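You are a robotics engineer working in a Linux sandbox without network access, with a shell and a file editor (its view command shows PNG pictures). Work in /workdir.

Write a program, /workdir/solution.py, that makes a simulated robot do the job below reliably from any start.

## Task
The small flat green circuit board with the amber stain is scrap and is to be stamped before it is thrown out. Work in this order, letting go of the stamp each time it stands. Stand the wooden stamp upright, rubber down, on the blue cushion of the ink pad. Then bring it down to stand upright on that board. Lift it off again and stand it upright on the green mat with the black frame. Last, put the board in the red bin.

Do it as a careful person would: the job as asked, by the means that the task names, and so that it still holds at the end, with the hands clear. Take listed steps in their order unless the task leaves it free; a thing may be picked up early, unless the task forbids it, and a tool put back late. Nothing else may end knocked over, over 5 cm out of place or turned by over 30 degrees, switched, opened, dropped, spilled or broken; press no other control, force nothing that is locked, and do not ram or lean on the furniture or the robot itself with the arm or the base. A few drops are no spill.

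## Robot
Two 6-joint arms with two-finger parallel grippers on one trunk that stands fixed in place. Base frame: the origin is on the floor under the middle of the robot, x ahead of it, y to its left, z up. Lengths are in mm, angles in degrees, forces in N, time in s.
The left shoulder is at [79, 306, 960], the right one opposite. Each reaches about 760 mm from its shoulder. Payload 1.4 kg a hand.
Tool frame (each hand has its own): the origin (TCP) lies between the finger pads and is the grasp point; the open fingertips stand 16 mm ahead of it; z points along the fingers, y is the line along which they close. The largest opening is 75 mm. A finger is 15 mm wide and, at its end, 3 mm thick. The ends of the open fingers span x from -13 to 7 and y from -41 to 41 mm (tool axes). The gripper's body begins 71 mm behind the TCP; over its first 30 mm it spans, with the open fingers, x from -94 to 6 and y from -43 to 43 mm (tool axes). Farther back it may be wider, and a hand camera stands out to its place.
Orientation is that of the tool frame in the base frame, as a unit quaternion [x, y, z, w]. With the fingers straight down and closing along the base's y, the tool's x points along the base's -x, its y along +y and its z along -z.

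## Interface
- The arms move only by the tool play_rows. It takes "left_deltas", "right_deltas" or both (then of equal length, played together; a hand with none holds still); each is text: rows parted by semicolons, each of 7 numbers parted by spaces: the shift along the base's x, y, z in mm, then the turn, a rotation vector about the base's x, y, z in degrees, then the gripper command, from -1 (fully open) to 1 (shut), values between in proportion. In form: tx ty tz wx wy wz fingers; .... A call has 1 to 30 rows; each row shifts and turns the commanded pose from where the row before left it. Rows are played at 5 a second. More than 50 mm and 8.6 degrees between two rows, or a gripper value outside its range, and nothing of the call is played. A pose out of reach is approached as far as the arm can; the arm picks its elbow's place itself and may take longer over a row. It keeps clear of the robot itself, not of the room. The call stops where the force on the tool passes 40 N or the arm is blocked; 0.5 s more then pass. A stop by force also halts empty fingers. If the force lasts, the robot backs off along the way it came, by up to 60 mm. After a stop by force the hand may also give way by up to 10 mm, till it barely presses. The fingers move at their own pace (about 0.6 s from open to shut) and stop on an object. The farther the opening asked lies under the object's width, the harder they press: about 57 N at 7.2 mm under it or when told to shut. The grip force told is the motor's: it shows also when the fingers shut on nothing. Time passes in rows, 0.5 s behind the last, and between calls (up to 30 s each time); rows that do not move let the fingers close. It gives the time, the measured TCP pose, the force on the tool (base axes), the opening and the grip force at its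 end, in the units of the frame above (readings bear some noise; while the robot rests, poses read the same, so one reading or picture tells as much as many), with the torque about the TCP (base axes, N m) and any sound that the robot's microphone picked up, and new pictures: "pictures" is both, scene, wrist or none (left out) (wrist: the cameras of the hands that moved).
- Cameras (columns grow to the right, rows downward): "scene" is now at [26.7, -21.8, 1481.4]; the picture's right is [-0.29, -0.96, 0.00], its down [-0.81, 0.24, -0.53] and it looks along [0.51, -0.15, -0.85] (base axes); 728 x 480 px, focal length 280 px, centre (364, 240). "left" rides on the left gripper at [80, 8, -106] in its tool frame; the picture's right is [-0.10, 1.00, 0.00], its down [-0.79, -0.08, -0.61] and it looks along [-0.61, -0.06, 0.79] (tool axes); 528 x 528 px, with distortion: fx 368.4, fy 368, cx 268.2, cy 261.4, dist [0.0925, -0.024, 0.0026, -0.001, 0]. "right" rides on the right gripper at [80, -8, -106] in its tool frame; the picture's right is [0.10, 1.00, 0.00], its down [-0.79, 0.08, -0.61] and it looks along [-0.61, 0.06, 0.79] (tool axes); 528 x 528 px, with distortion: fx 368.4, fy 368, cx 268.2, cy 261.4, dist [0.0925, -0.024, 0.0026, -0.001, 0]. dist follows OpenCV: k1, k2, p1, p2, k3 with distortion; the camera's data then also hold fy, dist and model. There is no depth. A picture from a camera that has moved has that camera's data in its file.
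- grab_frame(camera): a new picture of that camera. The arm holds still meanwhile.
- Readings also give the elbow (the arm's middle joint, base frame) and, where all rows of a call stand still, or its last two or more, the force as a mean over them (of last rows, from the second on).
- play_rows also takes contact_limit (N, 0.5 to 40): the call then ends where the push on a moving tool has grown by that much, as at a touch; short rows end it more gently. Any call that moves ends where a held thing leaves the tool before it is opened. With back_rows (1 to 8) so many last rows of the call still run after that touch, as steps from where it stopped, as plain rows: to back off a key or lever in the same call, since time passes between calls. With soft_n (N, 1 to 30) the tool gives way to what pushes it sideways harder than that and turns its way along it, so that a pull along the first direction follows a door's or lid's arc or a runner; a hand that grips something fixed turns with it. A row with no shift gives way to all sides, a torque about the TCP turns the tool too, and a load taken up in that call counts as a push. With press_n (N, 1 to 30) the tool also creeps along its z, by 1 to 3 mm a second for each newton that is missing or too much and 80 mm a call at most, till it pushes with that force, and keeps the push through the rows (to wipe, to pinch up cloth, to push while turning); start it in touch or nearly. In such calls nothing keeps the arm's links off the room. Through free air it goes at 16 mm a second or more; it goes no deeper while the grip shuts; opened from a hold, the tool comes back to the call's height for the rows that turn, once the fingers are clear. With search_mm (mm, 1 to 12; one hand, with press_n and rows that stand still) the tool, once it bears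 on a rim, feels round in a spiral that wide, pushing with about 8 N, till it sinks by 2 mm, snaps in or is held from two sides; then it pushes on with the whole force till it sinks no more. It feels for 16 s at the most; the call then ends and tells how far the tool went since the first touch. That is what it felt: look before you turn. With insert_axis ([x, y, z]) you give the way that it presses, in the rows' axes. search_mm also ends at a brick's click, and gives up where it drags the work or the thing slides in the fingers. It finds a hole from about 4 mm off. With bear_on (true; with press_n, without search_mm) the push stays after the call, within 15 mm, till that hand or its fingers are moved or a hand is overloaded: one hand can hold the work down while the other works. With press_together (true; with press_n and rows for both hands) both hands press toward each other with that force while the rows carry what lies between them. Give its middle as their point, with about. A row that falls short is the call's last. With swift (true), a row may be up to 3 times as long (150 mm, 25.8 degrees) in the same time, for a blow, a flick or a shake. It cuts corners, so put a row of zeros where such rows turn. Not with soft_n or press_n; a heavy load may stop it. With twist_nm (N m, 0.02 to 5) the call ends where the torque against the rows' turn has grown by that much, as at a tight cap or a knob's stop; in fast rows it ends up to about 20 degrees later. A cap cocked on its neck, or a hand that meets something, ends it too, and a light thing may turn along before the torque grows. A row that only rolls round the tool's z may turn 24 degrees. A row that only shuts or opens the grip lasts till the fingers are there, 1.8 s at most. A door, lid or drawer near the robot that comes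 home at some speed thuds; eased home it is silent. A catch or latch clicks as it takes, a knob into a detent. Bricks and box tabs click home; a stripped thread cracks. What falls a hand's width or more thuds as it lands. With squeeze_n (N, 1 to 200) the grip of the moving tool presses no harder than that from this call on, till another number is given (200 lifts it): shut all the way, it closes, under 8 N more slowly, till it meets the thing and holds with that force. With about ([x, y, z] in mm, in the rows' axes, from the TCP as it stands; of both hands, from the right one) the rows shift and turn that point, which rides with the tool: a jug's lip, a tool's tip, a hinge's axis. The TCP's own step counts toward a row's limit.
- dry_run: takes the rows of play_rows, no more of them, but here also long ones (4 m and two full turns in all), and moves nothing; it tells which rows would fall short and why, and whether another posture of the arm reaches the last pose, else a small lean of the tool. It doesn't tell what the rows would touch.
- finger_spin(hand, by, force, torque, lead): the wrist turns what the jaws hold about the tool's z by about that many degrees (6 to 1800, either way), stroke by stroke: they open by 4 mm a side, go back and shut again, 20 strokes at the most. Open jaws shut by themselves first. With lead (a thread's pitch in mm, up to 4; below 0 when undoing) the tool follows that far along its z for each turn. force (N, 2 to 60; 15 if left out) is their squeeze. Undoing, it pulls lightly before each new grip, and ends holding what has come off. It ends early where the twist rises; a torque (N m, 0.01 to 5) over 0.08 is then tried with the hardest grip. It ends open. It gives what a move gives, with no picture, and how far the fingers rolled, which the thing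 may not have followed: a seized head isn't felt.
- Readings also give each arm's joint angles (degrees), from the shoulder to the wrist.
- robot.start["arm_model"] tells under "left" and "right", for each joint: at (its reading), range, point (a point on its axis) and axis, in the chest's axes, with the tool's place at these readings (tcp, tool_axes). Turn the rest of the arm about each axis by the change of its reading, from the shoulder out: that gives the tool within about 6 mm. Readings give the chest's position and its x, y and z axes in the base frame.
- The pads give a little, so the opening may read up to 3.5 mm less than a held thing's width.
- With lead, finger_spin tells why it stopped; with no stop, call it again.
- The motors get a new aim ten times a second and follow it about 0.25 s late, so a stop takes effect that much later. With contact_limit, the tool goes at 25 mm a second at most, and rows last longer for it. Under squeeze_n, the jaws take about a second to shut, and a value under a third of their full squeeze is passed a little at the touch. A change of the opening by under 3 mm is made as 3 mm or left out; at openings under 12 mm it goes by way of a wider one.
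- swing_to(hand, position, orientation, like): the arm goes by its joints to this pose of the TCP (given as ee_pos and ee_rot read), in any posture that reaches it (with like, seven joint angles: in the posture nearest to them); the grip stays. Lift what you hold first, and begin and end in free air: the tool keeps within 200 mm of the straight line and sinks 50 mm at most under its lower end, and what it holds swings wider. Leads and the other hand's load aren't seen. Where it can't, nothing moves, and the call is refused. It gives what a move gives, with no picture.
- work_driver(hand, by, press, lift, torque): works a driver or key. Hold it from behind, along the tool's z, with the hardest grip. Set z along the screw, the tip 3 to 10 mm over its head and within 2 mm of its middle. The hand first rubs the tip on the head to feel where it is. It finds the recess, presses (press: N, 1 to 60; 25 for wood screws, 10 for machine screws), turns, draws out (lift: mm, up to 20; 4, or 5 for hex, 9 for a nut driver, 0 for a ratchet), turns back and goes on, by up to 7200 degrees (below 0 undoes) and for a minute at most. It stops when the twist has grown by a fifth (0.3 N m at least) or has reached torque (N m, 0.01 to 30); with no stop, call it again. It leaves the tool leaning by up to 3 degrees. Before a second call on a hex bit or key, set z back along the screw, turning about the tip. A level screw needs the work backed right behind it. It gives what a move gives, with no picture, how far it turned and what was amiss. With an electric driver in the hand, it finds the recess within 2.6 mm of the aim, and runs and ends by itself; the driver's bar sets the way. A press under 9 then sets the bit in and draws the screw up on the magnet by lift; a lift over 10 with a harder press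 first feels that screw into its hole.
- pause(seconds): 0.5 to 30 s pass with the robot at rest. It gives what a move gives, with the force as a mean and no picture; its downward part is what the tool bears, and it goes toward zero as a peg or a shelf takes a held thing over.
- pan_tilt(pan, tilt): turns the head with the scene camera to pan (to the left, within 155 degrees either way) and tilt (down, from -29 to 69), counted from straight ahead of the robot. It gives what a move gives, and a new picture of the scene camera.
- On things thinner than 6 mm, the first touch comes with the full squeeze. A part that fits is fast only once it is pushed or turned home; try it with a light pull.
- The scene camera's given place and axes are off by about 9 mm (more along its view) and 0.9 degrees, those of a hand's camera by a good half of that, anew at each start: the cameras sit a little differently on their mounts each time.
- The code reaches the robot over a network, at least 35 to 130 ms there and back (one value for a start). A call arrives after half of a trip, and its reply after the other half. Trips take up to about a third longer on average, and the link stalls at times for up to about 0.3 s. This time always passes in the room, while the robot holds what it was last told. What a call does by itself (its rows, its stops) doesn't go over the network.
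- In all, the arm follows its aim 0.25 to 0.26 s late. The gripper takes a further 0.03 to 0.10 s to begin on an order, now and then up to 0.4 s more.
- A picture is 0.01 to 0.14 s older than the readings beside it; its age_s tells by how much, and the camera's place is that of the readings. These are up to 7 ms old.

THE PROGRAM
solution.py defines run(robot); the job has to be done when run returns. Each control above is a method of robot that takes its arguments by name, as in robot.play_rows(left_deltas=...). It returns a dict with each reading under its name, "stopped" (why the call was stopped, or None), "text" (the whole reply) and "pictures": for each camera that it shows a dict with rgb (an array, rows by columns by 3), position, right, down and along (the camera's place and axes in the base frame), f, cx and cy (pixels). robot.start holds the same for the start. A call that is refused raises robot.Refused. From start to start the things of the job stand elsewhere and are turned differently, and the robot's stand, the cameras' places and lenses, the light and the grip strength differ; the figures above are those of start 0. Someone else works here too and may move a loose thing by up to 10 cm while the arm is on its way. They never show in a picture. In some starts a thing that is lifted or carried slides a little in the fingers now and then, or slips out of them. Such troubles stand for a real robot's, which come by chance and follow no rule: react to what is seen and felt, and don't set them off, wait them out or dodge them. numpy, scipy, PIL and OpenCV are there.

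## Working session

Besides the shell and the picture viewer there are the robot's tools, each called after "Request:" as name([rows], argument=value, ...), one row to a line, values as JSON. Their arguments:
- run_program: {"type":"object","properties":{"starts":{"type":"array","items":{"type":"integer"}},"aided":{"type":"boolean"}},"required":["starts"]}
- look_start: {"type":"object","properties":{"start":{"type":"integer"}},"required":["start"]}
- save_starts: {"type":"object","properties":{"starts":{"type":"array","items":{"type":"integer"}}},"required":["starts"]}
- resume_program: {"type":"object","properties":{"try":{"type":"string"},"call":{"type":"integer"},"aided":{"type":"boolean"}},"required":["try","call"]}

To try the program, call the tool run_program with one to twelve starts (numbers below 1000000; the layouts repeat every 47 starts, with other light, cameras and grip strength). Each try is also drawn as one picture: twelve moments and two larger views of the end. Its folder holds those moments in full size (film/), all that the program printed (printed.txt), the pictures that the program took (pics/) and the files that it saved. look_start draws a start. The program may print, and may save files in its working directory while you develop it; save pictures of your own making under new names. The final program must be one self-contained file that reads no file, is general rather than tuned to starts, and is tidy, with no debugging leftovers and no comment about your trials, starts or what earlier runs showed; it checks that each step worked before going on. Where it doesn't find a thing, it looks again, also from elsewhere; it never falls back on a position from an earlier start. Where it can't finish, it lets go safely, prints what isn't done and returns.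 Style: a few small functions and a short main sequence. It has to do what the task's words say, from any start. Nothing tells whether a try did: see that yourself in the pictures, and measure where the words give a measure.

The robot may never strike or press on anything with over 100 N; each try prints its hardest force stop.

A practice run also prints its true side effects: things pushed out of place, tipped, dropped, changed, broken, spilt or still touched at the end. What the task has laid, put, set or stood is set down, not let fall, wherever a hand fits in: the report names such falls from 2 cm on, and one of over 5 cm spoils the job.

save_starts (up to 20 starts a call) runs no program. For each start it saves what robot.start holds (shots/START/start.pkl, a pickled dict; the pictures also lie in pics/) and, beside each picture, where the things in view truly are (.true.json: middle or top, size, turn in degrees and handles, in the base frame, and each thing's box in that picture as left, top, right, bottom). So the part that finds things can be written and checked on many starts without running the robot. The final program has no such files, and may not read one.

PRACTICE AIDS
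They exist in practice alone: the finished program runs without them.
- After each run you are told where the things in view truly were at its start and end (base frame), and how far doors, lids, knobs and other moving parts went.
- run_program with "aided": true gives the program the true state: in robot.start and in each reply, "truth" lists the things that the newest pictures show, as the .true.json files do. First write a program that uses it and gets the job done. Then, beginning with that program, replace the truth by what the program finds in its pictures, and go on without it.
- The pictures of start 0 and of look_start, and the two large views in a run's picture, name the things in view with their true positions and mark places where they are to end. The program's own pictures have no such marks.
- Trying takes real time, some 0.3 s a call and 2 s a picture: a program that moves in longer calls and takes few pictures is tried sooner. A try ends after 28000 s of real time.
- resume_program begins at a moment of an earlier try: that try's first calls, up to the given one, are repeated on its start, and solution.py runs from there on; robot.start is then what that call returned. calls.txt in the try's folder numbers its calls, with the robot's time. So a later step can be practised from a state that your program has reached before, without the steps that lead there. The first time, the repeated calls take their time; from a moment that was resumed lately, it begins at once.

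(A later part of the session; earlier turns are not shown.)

View /tmp/m.png

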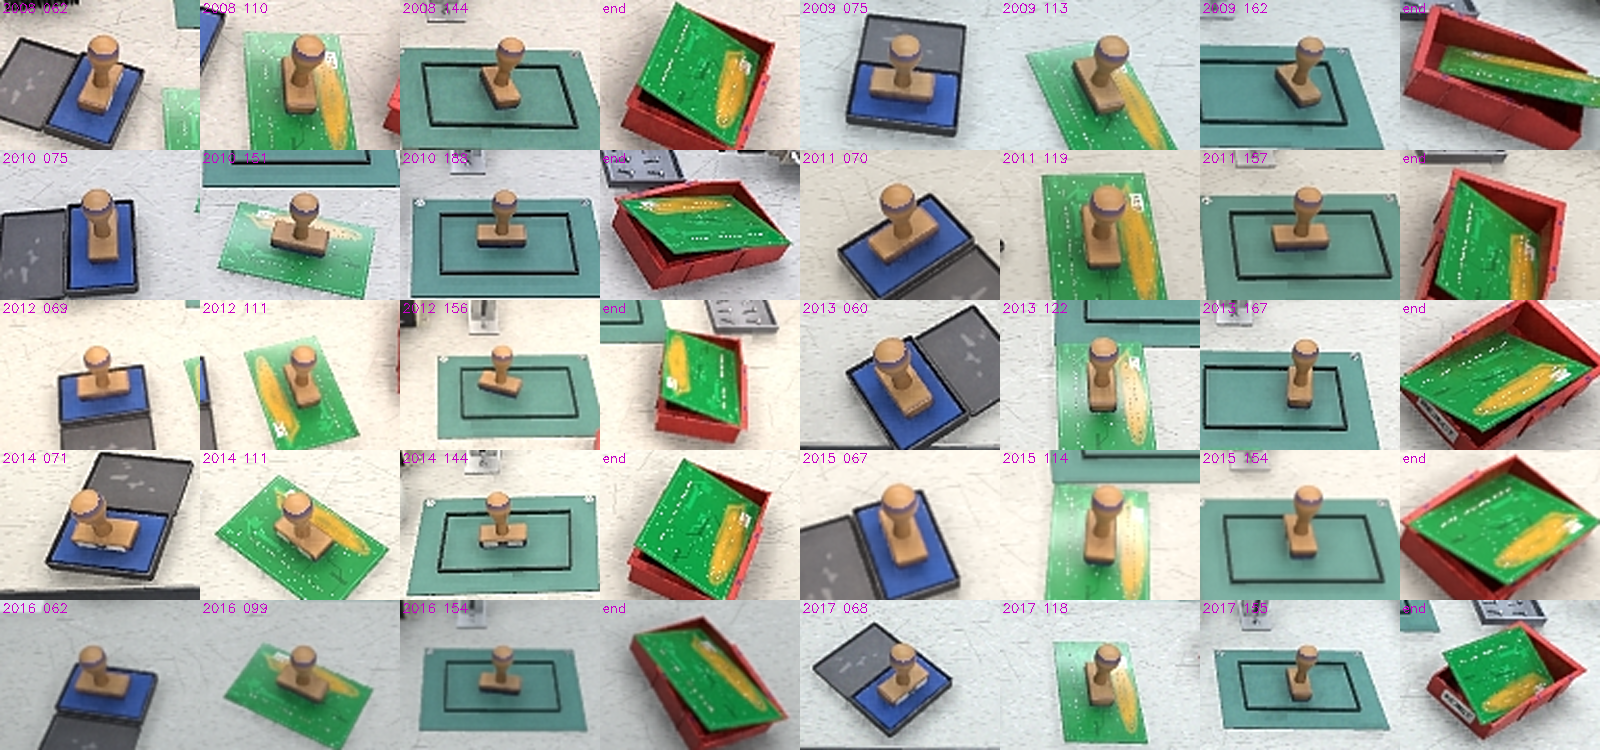

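View /workdir/runs/050_start2010/film.png

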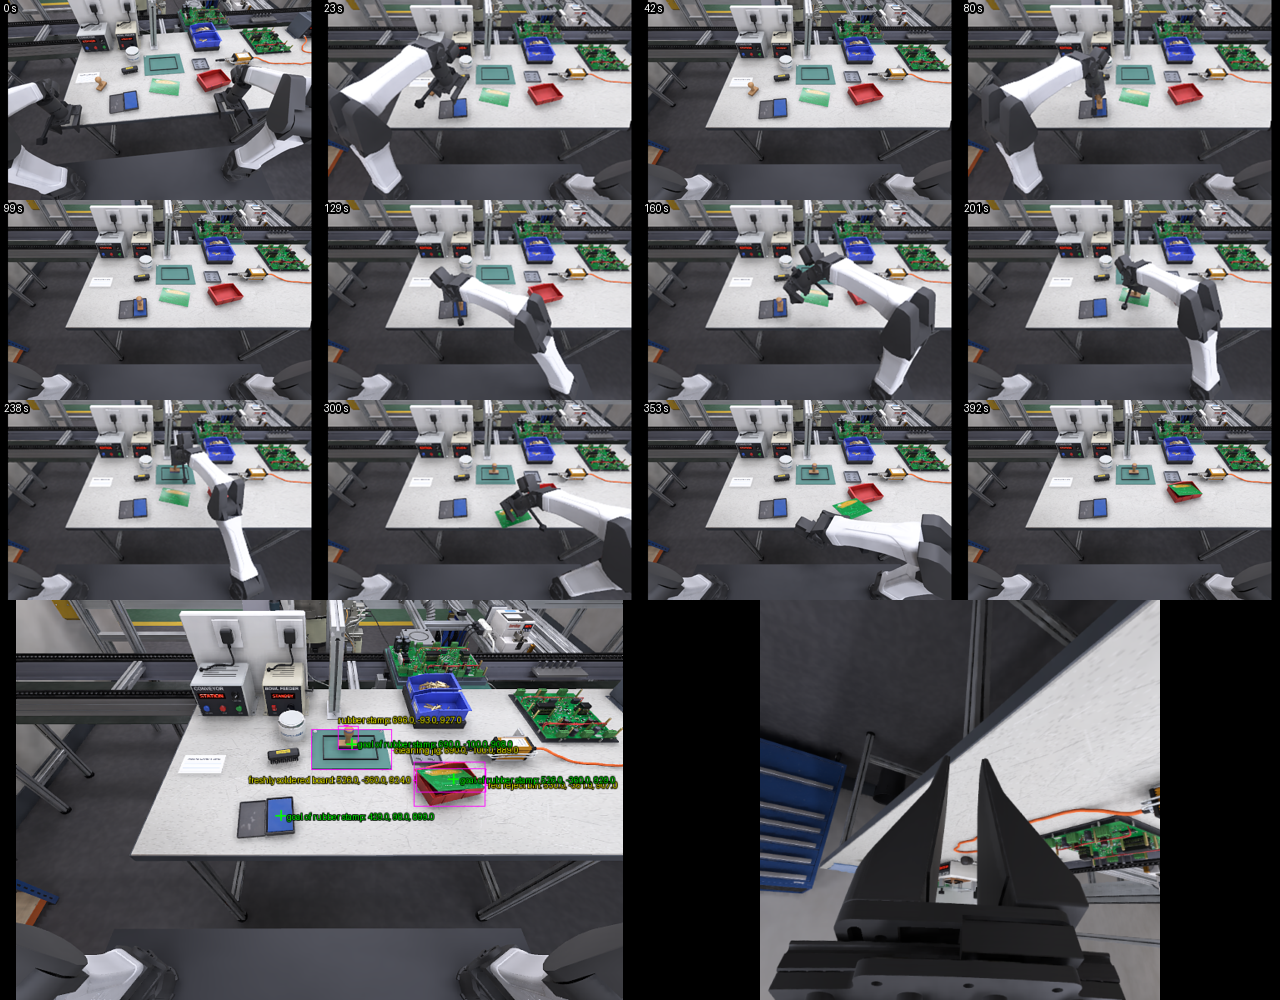

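```bash
cd /workdir; cat > t_m.py <<'EOF'
import sys,cv2,numpy as np
t=[]
for a in sys.argv[1:]:
    if '_start' in a: d=f'runs/{a}/pics/';continue
    im=cv2.imread(d+a+'.png')
    if 'scene' in a: im=im[130:400,210:560]
    im=cv2.resize(im,(400,400 if 'scene' not in a else 308),interpolation=cv2.INTER_CUBIC);im=np.pad(im,((0,400-len(im)),(0,0),(0,0)))
    cv2.putText(im,d.split('start')[1][:-6]+' '+a,(5,20),0,.6,(0,0,255),2);t.append(im)
while len(t)%4: t.append(t[0]*0)
cv2.imwrite('/tmp/m.png',np.vstack([np.hstack(t[k:k+4]) for k in range(0,len(t),4)]))
EOF
python t_m.py 050_start2010 076_scene 096_right 107_scene 120_right 050_start2016 156_scene 162_right 168_right 176_scene
```

```text
(no output)
```

View /tmp/m.png

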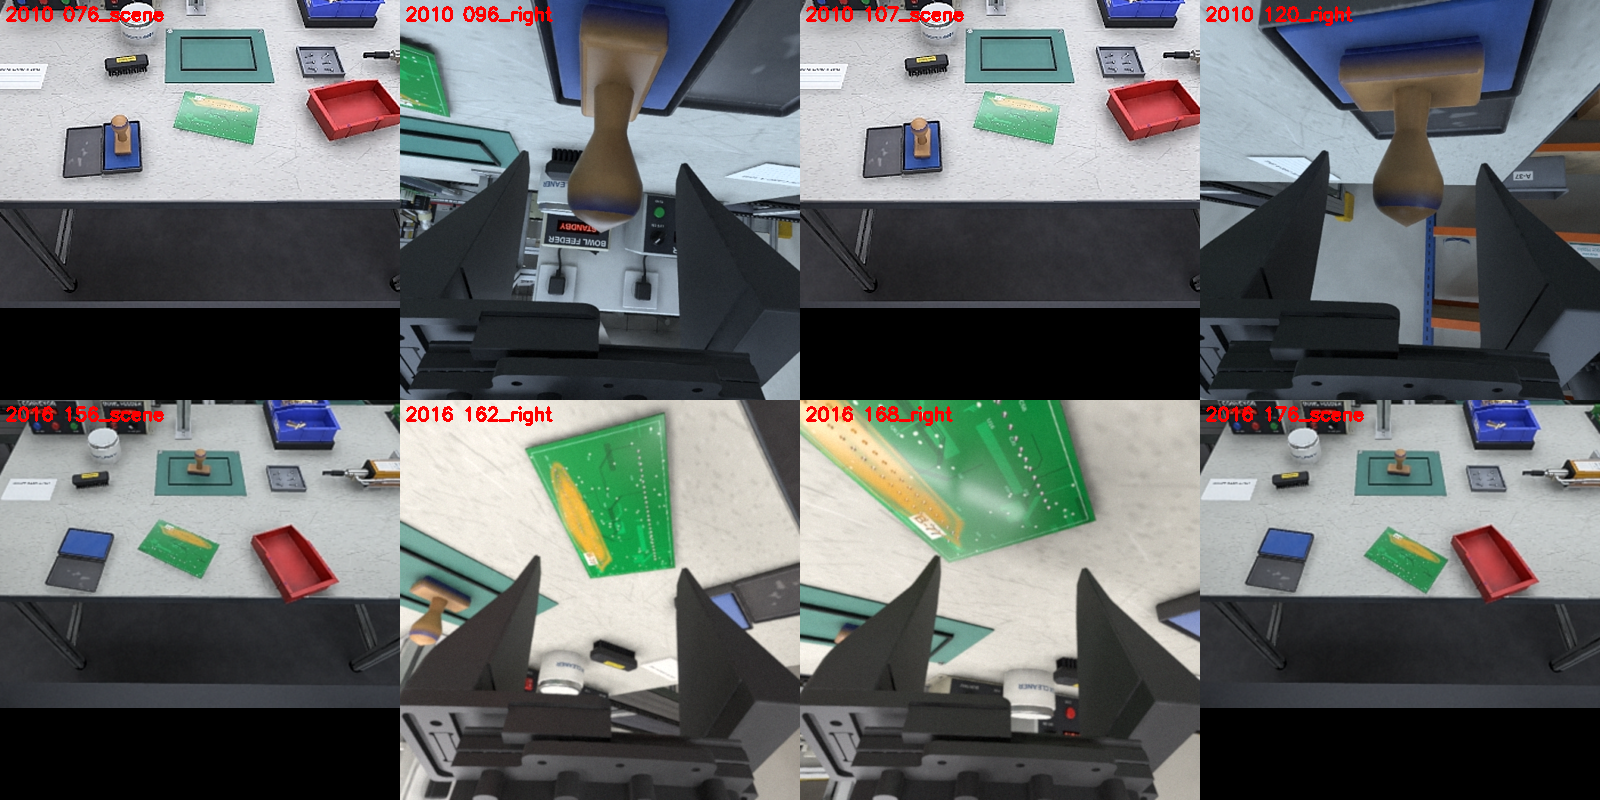

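Request:
run_program(starts=[2018,2019,2020,2021,2022,2023,2024,2025,2026,2027])

```text
start 2018: the program ran to its end; ended at 330 s after 187 calls; force stops 0; side effects: none; picture: runs/051_start2018/film.png
truly, at the start (base frame, mm): rubber stamp middle [375.0, 556.0, 924.0], turned -31.0 degrees; ink pad top [426.0, 227.0, 899.0], turned -33.0 degrees; freshly soldered board middle [433.0, 52.0, 887.0], turned 53.0 degrees; cleaning jig middle [690.0, 100.0, 889.0], turned -90.0 degrees; red reject bin top [393.0, -142.0, 888.0], turned -83.0 degrees; red reject bin middle [393.0, -143.0, 907.0], turned -83.0 degrees; amber standoff driver middle [673.0, -370.0, 913.0], turned -180.0 degrees; route card middle [620.0, 550.0, 886.0], turned -90.0 degrees; driver spindle middle [655.0, -255.0, 916.0], slid to -0.0 (shut 0.0, open 8.0); hexagon socket middle [655.0, -231.0, 916.0], turned to 0.0 degrees (shut 0.0, open 360.0); ink pad middle [446.0, 257.0, 893.0], turned -33.0 degrees; antistatic brush middle [581.0, 330.0, 902.0], turned -80.0 degrees; grey screw dish middle [660.0, -130.0, 892.0], turned -90.0 degrees
truly, at the end (base frame, mm): rubber stamp middle [696.0, 92.0, 927.0], turned -91.0 degrees; ink pad top [426.0, 227.0, 899.0], turned -33.0 degrees; freshly soldered board middle [397.0, -138.0, 924.0], turned 97.0 degrees; cleaning jig middle [690.0, 100.0, 889.0], turned -90.0 degrees; red reject bin top [402.0, -135.0, 888.0], turned -84.0 degrees; ink pad middle [446.0, 257.0, 893.0], turned -33.0 degrees
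truly, parts that move: driver spindle slides from 0 (shut) to 8 (open) mm: -0 at the start, -0 to -0 on the way, -0 at the end; hexagon socket turns from 0 (shut) to 360 (open) degrees: 0 at the start, 0 to 0 on the way, 0 at the end; feed rate dial turns from -45 (shut) to 45 (open) degrees: -45 at the start, -45 to -45 on the way, -45 at the end; bowl feeder switch turns from -12 (shut) to 12 (open) degrees: -12 at the start, -12 to -12 on the way, -12 at the end
Done.

start 2019: the program ran to its end; ended at 421 s after 240 calls; force stops 0; side effects: none; picture: runs/051_start2019/film.png
truly, at the start (base frame, mm): rubber stamp middle [452.0, 480.0, 924.0], turned -111.0 degrees; ink pad top [553.0, 487.0, 899.0], turned 178.0 degrees; freshly soldered board middle [494.0, 99.0, 887.0], turned 113.0 degrees; cleaning jig middle [790.0, 100.0, 889.0], turned -90.0 degrees; red reject bin top [530.0, -144.0, 888.0], turned 79.0 degrees; red reject bin middle [530.0, -143.0, 907.0], turned 79.0 degrees; ink pad middle [552.0, 451.0, 893.0], turned 178.0 degrees
truly, at the end (base frame, mm): rubber stamp middle [781.0, 129.0, 927.0], turned 91.0 degrees; ink pad top [553.0, 487.0, 899.0], turned 178.0 degrees; freshly soldered board middle [530.0, -140.0, 924.0], turned 80.0 degrees; cleaning jig middle [790.0, 100.0, 889.0], turned -90.0 degrees; ink pad middle [552.0, 451.0, 893.0], turned 178.0 degrees
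truly, parts that move: conveyor main switch turns from -45 (shut) to 45 (open) degrees: 45 at the start, 45 to 45 on the way, 45 at the end; green send button slides from 0 (shut) to 4 (open) mm: -0 at the start, -0 to -0 on the way, -0 at the end; red stop button slides from 0 (shut) to 4 (open) mm: -0 at the start, -0 to -0 on the way, -0 at the end; blue return button slides from 0 (shut) to 4 (open) mm: -0 at the start, -0 to -0 on the way, -0 at the end; bowl feeder switch turns from -12 (shut) to 12 (open) degrees: -12 at the start, -12 to -12 on the way, -12 at the end; feed rate dial turns from -45 (shut) to 45 (open) degrees: -45 at the start, -45 to -45 on the way, -45 at the end; hexagon socket turns from 0 (shut) to 360 (open) degrees: 0 at the start, 0 to 0 on the way, 0 at the end; driver spindle slides from 0 (shut) to 8 (open) mm: -0 at the start, -0 to -0 on the way, -0 at the end
Setback: the board is not where it was.
Done.

start 2020: the program ran to its end; ended at 374 s after 229 calls; force stops 0; side effects: none; picture: runs/051_start2020/film.png
truly, at the start (base frame, mm): rubber stamp middle [499.0, 314.0, 924.0], turned -17.0 degrees; ink pad top [579.0, 75.0, 899.0], turned -3.0 degrees; freshly soldered board middle [580.0, -124.0, 887.0], turned 128.0 degrees; cleaning jig middle [740.0, -50.0, 889.0], turned -90.0 degrees; red reject bin middle [484.0, -387.0, 907.0], turned 161.0 degrees; ink pad middle [581.0, 111.0, 893.0], turned -3.0 degrees; route card middle [670.0, 400.0, 886.0], turned -90.0 degrees; grey screw dish middle [710.0, -280.0, 892.0], turned -90.0 degrees; hexagon socket middle [705.0, -381.0, 916.0], turned to 0.0 degrees (shut 0.0, open 360.0); driver spindle middle [705.0, -405.0, 916.0], slid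 to -0.0 (shut 0.0, open 8.0); antistatic brush middle [690.0, 135.0, 902.0], turned -80.0 degrees
truly, at the end (base frame, mm): rubber stamp middle [729.0, -56.0, 927.0], turned -90.0 degrees; ink pad top [578.0, 72.0, 899.0], turned -4.0 degrees; freshly soldered board middle [497.0, -397.0, 925.0], turned 160.0 degrees; cleaning jig middle [740.0, -50.0, 889.0], turned -90.0 degrees; red reject bin middle [499.0, -390.0, 907.0], turned 163.0 degrees
truly, parts that move: hexagon socket turns from 0 (shut) to 360 (open) degrees: 0 at the start, 0 to 0 on the way, 0 at the end; driver spindle slides from 0 (shut) to 8 (open) mm: -0 at the start, -0 to -0 on the way, -0 at the end; feed rate dial turns from -45 (shut) to 45 (open) degrees: -45 at the start, -45 to -45 on the way, -45 at the end; bowl feeder switch turns from -12 (shut) to 12 (open) degrees: -12 at the start, -12 to -12 on the way, -12 at the end; conveyor main switch turns from -45 (shut) to 45 (open) degrees: 45 at the start, 45 to 45 on the way, 45 at the end; green send button slides from 0 (shut) to 4 (open) mm: -0 at the start, -0 to -0 on the way, -0 at the end; red stop button slides from 0 (shut) to 4 (open) mm: -0 at the start, -0 to -0 on the way, -0 at the end; blue return button slides from 0 (shut) to 4 (open) mm: -0 at the start, -0 to -0 on the way, -0 at the end
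Done.

start 2021: the program ran to its end; ended at 358 s after 235 calls; force stops 0; side effects: none; picture: runs/051_start2021/film.png
truly, at the start (base frame, mm): rubber stamp middle [509.0, 148.0, 924.0], turned -29.0 degrees; ink pad top [441.0, 44.0, 899.0], turned -103.0 degrees; freshly soldered board middle [457.0, -162.0, 887.0], turned 110.0 degrees; cleaning jig middle [690.0, -200.0, 889.0], turned -90.0 degrees; red reject bin middle [434.0, -469.0, 907.0], turned 87.0 degrees; route card middle [620.0, 250.0, 886.0], turned -90.0 degrees; grey screw dish middle [660.0, -430.0, 892.0], turned -90.0 degrees; ink pad middle [476.0, 36.0, 893.0], turned -103.0 degrees; hexagon socket middle [655.0, -531.0, 916.0], turned to 0.0 degrees (shut 0.0, open 360.0); driver spindle middle [655.0, -555.0, 916.0], slid to -0.0 (shut 0.0, open 8.0); antistatic brush middle [597.0, 30.0, 902.0], turned -80.0 degrees
truly, at the end (base frame, mm): rubber stamp middle [686.0, -198.0, 927.0], turned -91.0 degrees; ink pad top [441.0, 44.0, 899.0], turned -103.0 degrees; freshly soldered board middle [442.0, -477.0, 924.0], turned 86.0 degrees; cleaning jig middle [690.0, -200.0, 889.0], turned -90.0 degrees; red reject bin middle [446.0, -479.0, 907.0], turned 87.0 degrees
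truly, parts that move: hexagon socket turns from 0 (shut) to 360 (open) degrees: 0 at the start, 0 to 0 on the way, 0 at the end; driver spindle slides from 0 (shut) to 8 (open) mm: -0 at the start, -0 to -0 on the way, -0 at the end; conveyor main switch turns from -45 (shut) to 45 (open) degrees: 45 at the start, 45 to 45 on the way, 45 at the end; green send button slides from 0 (shut) to 4 (open) mm: -0 at the start, -0 to -0 on the way, -0 at the end; bowl feeder switch turns from -12 (shut) to 12 (open) degrees: -12 at the start, -12 to -12 on the way, -12 at the end; red stop button slides from 0 (shut) to 4 (open) mm: -0 at the start, -0 to -0 on the way, -0 at the end; feed rate dial turns from -45 (shut) to 45 (open) degrees: -45 at the start, -45 to -45 on the way, -45 at the end; blue return button slides from 0 (shut) to 4 (open) mm: -0 at the start, -0 to -0 on the way, -0 at the end
Done.

start 2022: the program ran to its end; ended at 338 s after 226 calls; force stops 0; side effects: none; picture: runs/051_start2022/film.png
truly, at the start (base frame, mm): rubber stamp middle [488.0, 361.0, 924.0], turned 64.0 degrees; ink pad top [493.0, 203.0, 899.0], turned 160.0 degrees; freshly soldered board middle [464.0, -64.0, 887.0], turned 136.0 degrees; cleaning jig middle [690.0, -100.0, 889.0], turned -90.0 degrees; red reject bin top [414.0, -255.0, 888.0], turned -150.0 degrees; red reject bin middle [413.0, -256.0, 907.0], turned -150.0 degrees; ink pad middle [481.0, 169.0, 893.0], turned 160.0 degrees; route card middle [620.0, 350.0, 886.0], turned -90.0 degrees; driver spindle middle [655.0, -455.0, 916.0], slid to -0.0 (shut 0.0, open 8.0); hexagon socket middle [655.0, -431.0, 916.0], turned to 0.0 degrees (shut 0.0, open 360.0); steel screw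 middle [636.0, -345.0, 891.0], turned -41.0 degrees
truly, at the end (base frame, mm): rubber stamp middle [694.0, -103.0, 927.0], turned -102.0 degrees; ink pad top [494.0, 204.0, 899.0], turned 160.0 degrees; freshly soldered board middle [422.0, -256.0, 924.0], turned 31.0 degrees; cleaning jig middle [690.0, -100.0, 889.0], turned -90.0 degrees; red reject bin middle [412.0, -267.0, 907.0], turned -151.0 degrees
truly, parts that move: driver spindle slides from 0 (shut) to 8 (open) mm: -0 at the start, -0 to -0 on the way, -0 at the end; hexagon socket turns from 0 (shut) to 360 (open) degrees: 0 at the start, 0 to 0 on the way, 0 at the end; conveyor main switch turns from -45 (shut) to 45 (open) degrees: 45 at the start, 45 to 45 on the way, 45 at the end; feed rate dial turns from -45 (shut) to 45 (open) degrees: -45 at the start, -45 to -45 on the way, -45 at the end; red stop button slides from 0 (shut) to 4 (open) mm: -0 at the start, -0 to -0 on the way, -0 at the end; bowl feeder switch turns from -12 (shut) to 12 (open) degrees: -12 at the start, -12 to -12 on the way, -12 at the end; green send button slides from 0 (shut) to 4 (open) mm: -0 at the start, -0 to -0 on the way, -0 at the end; blue return button slides from 0 (shut) to 4 (open) mm: -0 at the start, -0 to -0 on the way, -0 at the end
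Done.

start 2023: the program ran to its end; ended at 383 s after 236 calls; force stops 0; side effects: none; picture: runs/051_start2023/film.png
truly, at the start (base frame, mm): rubber stamp middle [655.0, 135.0, 924.0], turned 57.0 degrees; ink pad top [535.0, -34.0, 899.0], turned -92.0 degrees; freshly soldered board middle [531.0, -200.0, 887.0], turned -58.0 degrees; cleaning jig middle [790.0, -200.0, 889.0], turned -90.0 degrees; red reject bin middle [576.0, -465.0, 907.0], turned -177.0 degrees; ink pad middle [571.0, -35.0, 893.0], turned -92.0 degrees; route card middle [720.0, 250.0, 886.0], turned -90.0 degrees
truly, at the end (base frame, mm): rubber stamp middle [777.0, -226.0, 927.0], turned 92.0 degrees; ink pad top [535.0, -34.0, 899.0], turned -92.0 degrees; freshly soldered board middle [581.0, -461.0, 924.0], turned 0.0 degrees; cleaning jig middle [790.0, -200.0, 889.0], turned -90.0 degrees; red reject bin middle [583.0, -464.0, 907.0], turned -179.0 degrees
truly, parts that move: conveyor main switch turns from -45 (shut) to 45 (open) degrees: 45 at the start, 45 to 45 on the way, 45 at the end; bowl feeder switch turns from -12 (shut) to 12 (open) degrees: -12 at the start, -12 to -12 on the way, -12 at the end; feed rate dial turns from -45 (shut) to 45 (open) degrees: -45 at the start, -45 to -45 on the way, -45 at the end; green send button slides from 0 (shut) to 4 (open) mm: -0 at the start, -0 to -0 on the way, -0 at the end; hexagon socket turns from 0 (shut) to 360 (open) degrees: 0 at the start, 0 to 0 on the way, 0 at the end; driver spindle slides from 0 (shut) to 8 (open) mm: -0 at the start, -0 to -0 on the way, -0 at the end
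Setback: the board is not where it was.
Done.

start 2024: the program ran to its end; ended at 363 s after 243 calls; force stops 0; side effects: none; picture: runs/051_start2024/film.png
truly, at the start (base frame, mm): rubber stamp middle [487.0, 275.0, 924.0], turned -106.0 degrees; ink pad top [408.0, 70.0, 899.0], turned -111.0 degrees; freshly soldered board middle [540.0, -124.0, 887.0], turned 73.0 degrees; cleaning jig middle [690.0, -200.0, 889.0], turned -90.0 degrees; red reject bin top [481.0, -442.0, 888.0], turned 2.0 degrees; red reject bin middle [482.0, -442.0, 907.0], turned 2.0 degrees; route card middle [620.0, 250.0, 886.0], turned -90.0 degrees; grey screw dish middle [660.0, -430.0, 892.0], turned -90.0 degrees; hexagon socket middle [655.0, -531.0, 916.0], turned to 0.0 degrees (shut 0.0, open 360.0); driver spindle middle [655.0, -555.0, 916.0], slid to -0.0 (shut 0.0, open 8.0); ink pad middle [442.0, 57.0, 893.0], turned -111.0 degrees
truly, at the end (base frame, mm): rubber stamp middle [689.0, -193.0, 927.0], turned -86.0 degrees; ink pad top [408.0, 70.0, 899.0], turned -111.0 degrees; freshly soldered board middle [472.0, -438.0, 923.0], turned 0.0 degrees; cleaning jig middle [690.0, -200.0, 889.0], turned -90.0 degrees; red reject bin middle [483.0, -442.0, 907.0], turned 2.0 degrees
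truly, parts that move: hexagon socket turns from 0 (shut) to 360 (open) degrees: 0 at the start, 0 to 0 on the way, 0 at the end; driver spindle slides from 0 (shut) to 8 (open) mm: -0 at the start, -0 to -0 on the way, -0 at the end; blue return button slides from 0 (shut) to 4 (open) mm: -0 at the start, -0 to -0 on the way, -0 at the end; conveyor main switch turns from -45 (shut) to 45 (open) degrees: 45 at the start, 45 to 45 on the way, 45 at the end; red stop button slides from 0 (shut) to 4 (open) mm: -0 at the start, -0 to -0 on the way, -0 at the end; green send button slides from 0 (shut) to 4 (open) mm: -0 at the start, -0 to -0 on the way, -0 at the end; bowl feeder switch turns from -12 (shut) to 12 (open) degrees: -12 at the start, -12 to -12 on the way, -12 at the end; feed rate dial turns from -45 (shut) to 45 (open) degrees: -45 at the start, -45 to -45 on the way, -45 at the end
Setback: the board is not where it was.
Done.

start 2025: the program ran to its end; ended at 350 s after 220 calls; force stops 0; side effects: none; picture: runs/051_start2025/film.png
truly, at the start (base frame, mm): rubber stamp middle [450.0, 231.0, 924.0], turned -145.0 degrees; ink pad top [503.0, 40.0, 899.0], turned 7.0 degrees; freshly soldered board middle [512.0, -178.0, 887.0], turned 177.0 degrees; cleaning jig middle [690.0, -200.0, 889.0], turned -90.0 degrees; red reject bin middle [465.0, -480.0, 907.0], turned -62.0 degrees; route card middle [620.0, 250.0, 886.0], turned -90.0 degrees; ink pad middle [498.0, 76.0, 893.0], turned 7.0 degrees; grey screw dish middle [660.0, -430.0, 892.0], turned -90.0 degrees; hexagon socket middle [655.0, -531.0, 916.0], turned to 0.0 degrees (shut 0.0, open 360.0); driver spindle middle [655.0, -555.0, 916.0], slid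 to -0.0 (shut 0.0, open 8.0); antistatic brush middle [640.0, 73.0, 902.0], turned -80.0 degrees
truly, at the end (base frame, mm): rubber stamp middle [709.0, -194.0, 927.0], turned 99.0 degrees; ink pad top [503.0, 40.0, 899.0], turned 7.0 degrees; freshly soldered board middle [463.0, -474.0, 923.0], turned 116.0 degrees; cleaning jig middle [690.0, -200.0, 889.0], turned -90.0 degrees; red reject bin top [466.0, -485.0, 888.0], turned -63.0 degrees; red reject bin middle [467.0, -486.0, 907.0], turned -63.0 degrees
truly, parts that move: hexagon socket turns from 0 (shut) to 360 (open) degrees: 0 at the start, 0 to 0 on the way, 0 at the end; driver spindle slides from 0 (shut) to 8 (open) mm: -0 at the start, -0 to -0 on the way, -0 at the end; conveyor main switch turns from -45 (shut) to 45 (open) degrees: 45 at the start, 45 to 45 on the way, 45 at the end; bowl feeder switch turns from -12 (shut) to 12 (open) degrees: -12 at the start, -12 to -12 on the way, -12 at the end; feed rate dial turns from -45 (shut) to 45 (open) degrees: -45 at the start, -45 to -45 on the way, -45 at the end; green send button slides from 0 (shut) to 4 (open) mm: -0 at the start, -0 to -0 on the way, -0 at the end; red stop button slides from 0 (shut) to 4 (open) mm: -0 at the start, -0 to -0 on the way, -0 at the end; blue return button slides from 0 (shut) to 4 (open) mm: -0 at the start, -0 to -0 on the way, -0 at the end
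Done.

start 2026: the program ran to its end; ended at 343 s after 219 calls; force stops 0; side effects: none; picture: runs/051_start2026/film.png
truly, at the start (base frame, mm): rubber stamp middle [429.0, 181.0, 924.0], turned -27.0 degrees; ink pad top [433.0, 43.0, 899.0], turned 176.0 degrees; freshly soldered board middle [400.0, -188.0, 887.0], turned 60.0 degrees; cleaning jig middle [690.0, -300.0, 889.0], turned -90.0 degrees; red reject bin top [400.0, -557.0, 888.0], turned -107.0 degrees; red reject bin middle [400.0, -558.0, 907.0], turned -107.0 degrees; route card middle [620.0, 150.0, 886.0], turned -90.0 degrees; ink pad middle [431.0, 7.0, 893.0], turned 176.0 degrees; grey screw dish middle [660.0, -530.0, 892.0], turned -90.0 degrees; antistatic brush middle [590.0, -70.0, 902.0], turned -80.0 degrees; hexagon socket middle [655.0, -631.0, 916.0], turned to 0.0 degrees (shut 0.0, open 360.0)
truly, at the end (base frame, mm): rubber stamp middle [700.0, -308.0, 927.0], turned 93.0 degrees; ink pad top [433.0, 43.0, 899.0], turned 176.0 degrees; freshly soldered board middle [411.0, -548.0, 924.0], turned -109.0 degrees; cleaning jig middle [690.0, -300.0, 889.0], turned -90.0 degrees; red reject bin top [408.0, -563.0, 888.0], turned -110.0 degrees; red reject bin middle [408.0, -565.0, 907.0], turned -110.0 degrees
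truly, parts that move: hexagon socket turns from 0 (shut) to 360 (open) degrees: 0 at the start, 0 to 0 on the way, 0 at the end; conveyor main switch turns from -45 (shut) to 45 (open) degrees: 45 at the start, 45 to 45 on the way, 45 at the end; blue return button slides from 0 (shut) to 4 (open) mm: -0 at the start, -0 to -0 on the way, -0 at the end; red stop button slides from 0 (shut) to 4 (open) mm: -0 at the start, -0 to -0 on the way, -0 at the end; green send button slides from 0 (shut) to 4 (open) mm: -0 at the start, -0 to -0 on the way, -0 at the end; feed rate dial turns from -45 (shut) to 45 (open) degrees: -45 at the start, -45 to -45 on the way, -45 at the end; bowl feeder switch turns from -12 (shut) to 12 (open) degrees: -12 at the start, -12 to -12 on the way, -12 at the end; driver spindle slides from 0 (shut) to 8 (open) mm: -0 at the start, -0 to -0 on the way, -0 at the end
Done.

start 2027: the program ran to its end; ended at 358 s after 231 calls; force stops 0; side effects: none; picture: runs/051_start2027/film.png
truly, at the start (base frame, mm): rubber stamp middle [527.0, 335.0, 924.0], turned -23.0 degrees; ink pad top [543.0, 113.0, 899.0], turned 90.0 degrees; freshly soldered board middle [431.0, -64.0, 887.0], turned 39.0 degrees; cleaning jig middle [690.0, -100.0, 889.0], turned -90.0 degrees; red reject bin top [463.0, -267.0, 888.0], turned 118.0 degrees; red reject bin middle [462.0, -266.0, 907.0], turned 118.0 degrees; route card middle [620.0, 350.0, 886.0], turned -90.0 degrees; ink pad middle [507.0, 113.0, 893.0], turned 90.0 degrees; hexagon socket middle [655.0, -431.0, 916.0], turned to 0.0 degrees (shut 0.0, open 360.0); grey screw dish middle [660.0, -330.0, 892.0], turned -90.0 degrees; driver spindle middle [655.0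, -455.0, 916.0], slid to -0.0 (shut 0.0, open 8.0); antistatic brush middle [640.0, 194.0, 902.0], turned -80.0 degrees; amber standoff driver middle [673.0, -570.0, 913.0], turned -180.0 degrees
truly, at the end (base frame, mm): rubber stamp middle [687.0, -138.0, 927.0], turned -101.0 degrees; ink pad top [543.0, 113.0, 899.0], turned 90.0 degrees; freshly soldered board middle [467.0, -268.0, 924.0], turned 121.0 degrees; cleaning jig middle [690.0, -100.0, 889.0], turned -90.0 degrees; red reject bin middle [473.0, -267.0, 907.0], turned 120.0 degrees
truly, parts that move: hexagon socket turns from 0 (shut) to 360 (open) degrees: 0 at the start, 0 to 0 on the way, 0 at the end; driver spindle slides from 0 (shut) to 8 (open) mm: -0 at the start, -0 to -0 on the way, -0 at the end; feed rate dial turns from -45 (shut) to 45 (open) degrees: -45 at the start, -45 to -45 on the way, -45 at the end; conveyor main switch turns from -45 (shut) to 45 (open) degrees: 45 at the start, 45 to 45 on the way, 45 at the end; green send button slides from 0 (shut) to 4 (open) mm: -0 at the start, -0 to -0 on the way, -0 at the end; red stop button slides from 0 (shut) to 4 (open) mm: -0 at the start, -0 to -0 on the way, -0 at the end; blue return button slides from 0 (shut) to 4 (open) mm: -0 at the start, -0 to -0 on the way, -0 at the end; bowl feeder switch turns from -12 (shut) to 12 (open) degrees: -12 at the start, -12 to -12 on the way, -12 at the end
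Done.
```

```bash
cd /workdir; export OMP_NUM_THREADS=1 OPENBLAS_NUM_THREADS=1; python t_check.py 051 | cut -c1-200; for s in 2019 2023 2024; do ls runs/051_start$s/pics | grep png | tr '\n' ' ' | sed 's/.png//g'; echo; done
```

```text
runs/051_start2018 ['bench', 'cushion 14', 'board 33', 'mat 30'] Done.
runs/051_start2019 ['bench', 'cushion 7', 'board 24', 'mat 22'] Setback: the board is not where it was. | Done.
runs/051_start2020 ['bench', 'cushion 14', 'board 14', 'mat 25'] Done.
runs/051_start2021 ['bench', 'cushion 6', 'board 32', 'mat 31'] Done.
runs/051_start2022 ['bench', 'cushion 6', 'board 33', 'mat 30'] Done.
runs/051_start2023 ['bench', 'cushion 2', 'board 30', 'mat 17'] Setback: the board is not where it was. | Done.
runs/051_start2024 ['bench', 'cushion 13', 'board 24', 'mat 33'] Setback: the board is not where it was. | Done.
runs/051_start2025 ['bench', 'cushion 14', 'board 32', 'mat 16'] Done.
runs/051_start2026 ['bench', 'cushion 14', 'board 22', 'mat 27'] Done.
runs/051_start2027 ['bench', 'cushion 9', 'board 29', 'mat 12'] Done.
000_left 000_right 000_scene 007_scene 011_left 015_left 019_left 023_scene 024_scene 028_left 030_left 034_left 037_left 041_left 045_left 048_left 062_scene 063_scene 067_left 070_left 075_left 079_left 082_left 086_left 090_left 104_scene 105_scene 109_left 111_left 114_left 118_left 125_left 140_scene 141_scene 142_scene 146_right 149_right 152_right 155_right 159_right 169_left 177_scene 178_scene 181_right 184_right 192_left 210_right 217_right 233_right 237_right 240_right 243_scene 249_scene 252_right 255_right 273_scene 274_scene 
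000_left 000_right 000_scene 007_scene 011_left 014_left 018_left 022_scene 023_scene 027_left 029_left 033_left 036_left 040_left 043_left 048_left 062_scene 063_scene 067_right 070_right 074_right 077_right 080_right 085_right 089_right 092_right 096_right 100_right 116_scene 117_scene 121_right 123_right 126_right 130_right 137_right 153_scene 154_scene 155_scene 158_right 161_right 169_right 177_scene 178_scene 181_right 184_right 190_right 203_right 210_right 225_right 229_right 232_right 236_scene 243_scene 246_right 249_right 266_scene 267_scene 
000_left 000_right 000_scene 007_scene 011_left 014_left 018_left 022_scene 023_scene 027_left 029_left 035_left 038_left 042_left 045_left 049_left 051_left 065_scene 066_scene 070_right 073_right 077_right 080_right 083_right 086_right 092_right 098_right 101_right 105_right 109_right 127_scene 128_scene 132_right 134_right 137_right 141_right 146_right 163_scene 164_scene 165_scene 168_right 171_right 177_right 180_scene 181_scene 184_right 187_right 193_right 206_right 211_right 225_right 229_right 232_right 235_scene 241_scene 244_right 247_right 272_scene 273_scene 
```

View /tmp/m.png

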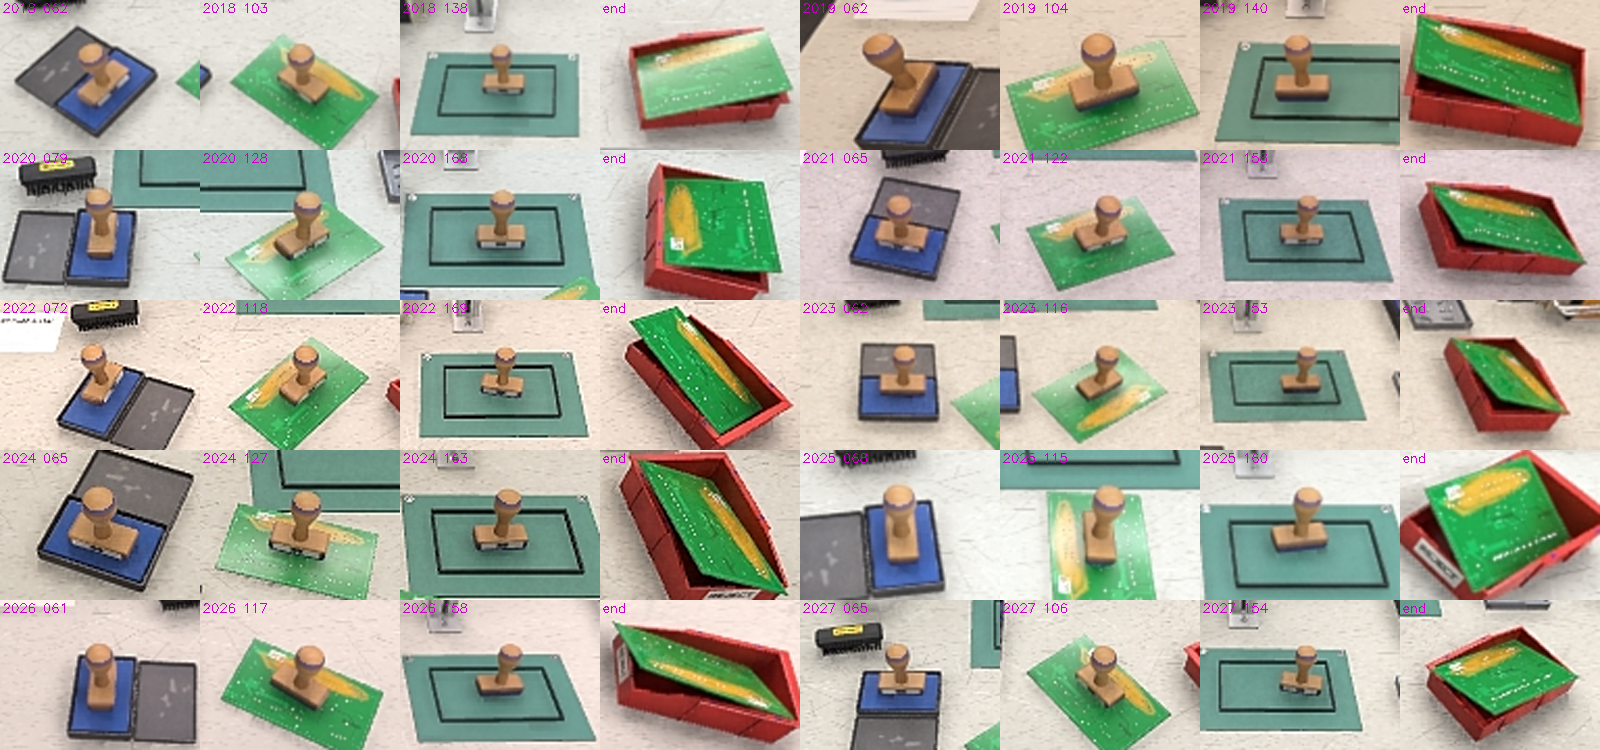

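```bash
cd /workdir; python t_m.py 051_start2019 142_scene 159_right 169_left 177_scene 051_start2023 155_scene 161_right 169_right 177_scene 051_start2024 165_scene 171_right 177_right 180_scene
```

```text
(no output)
```

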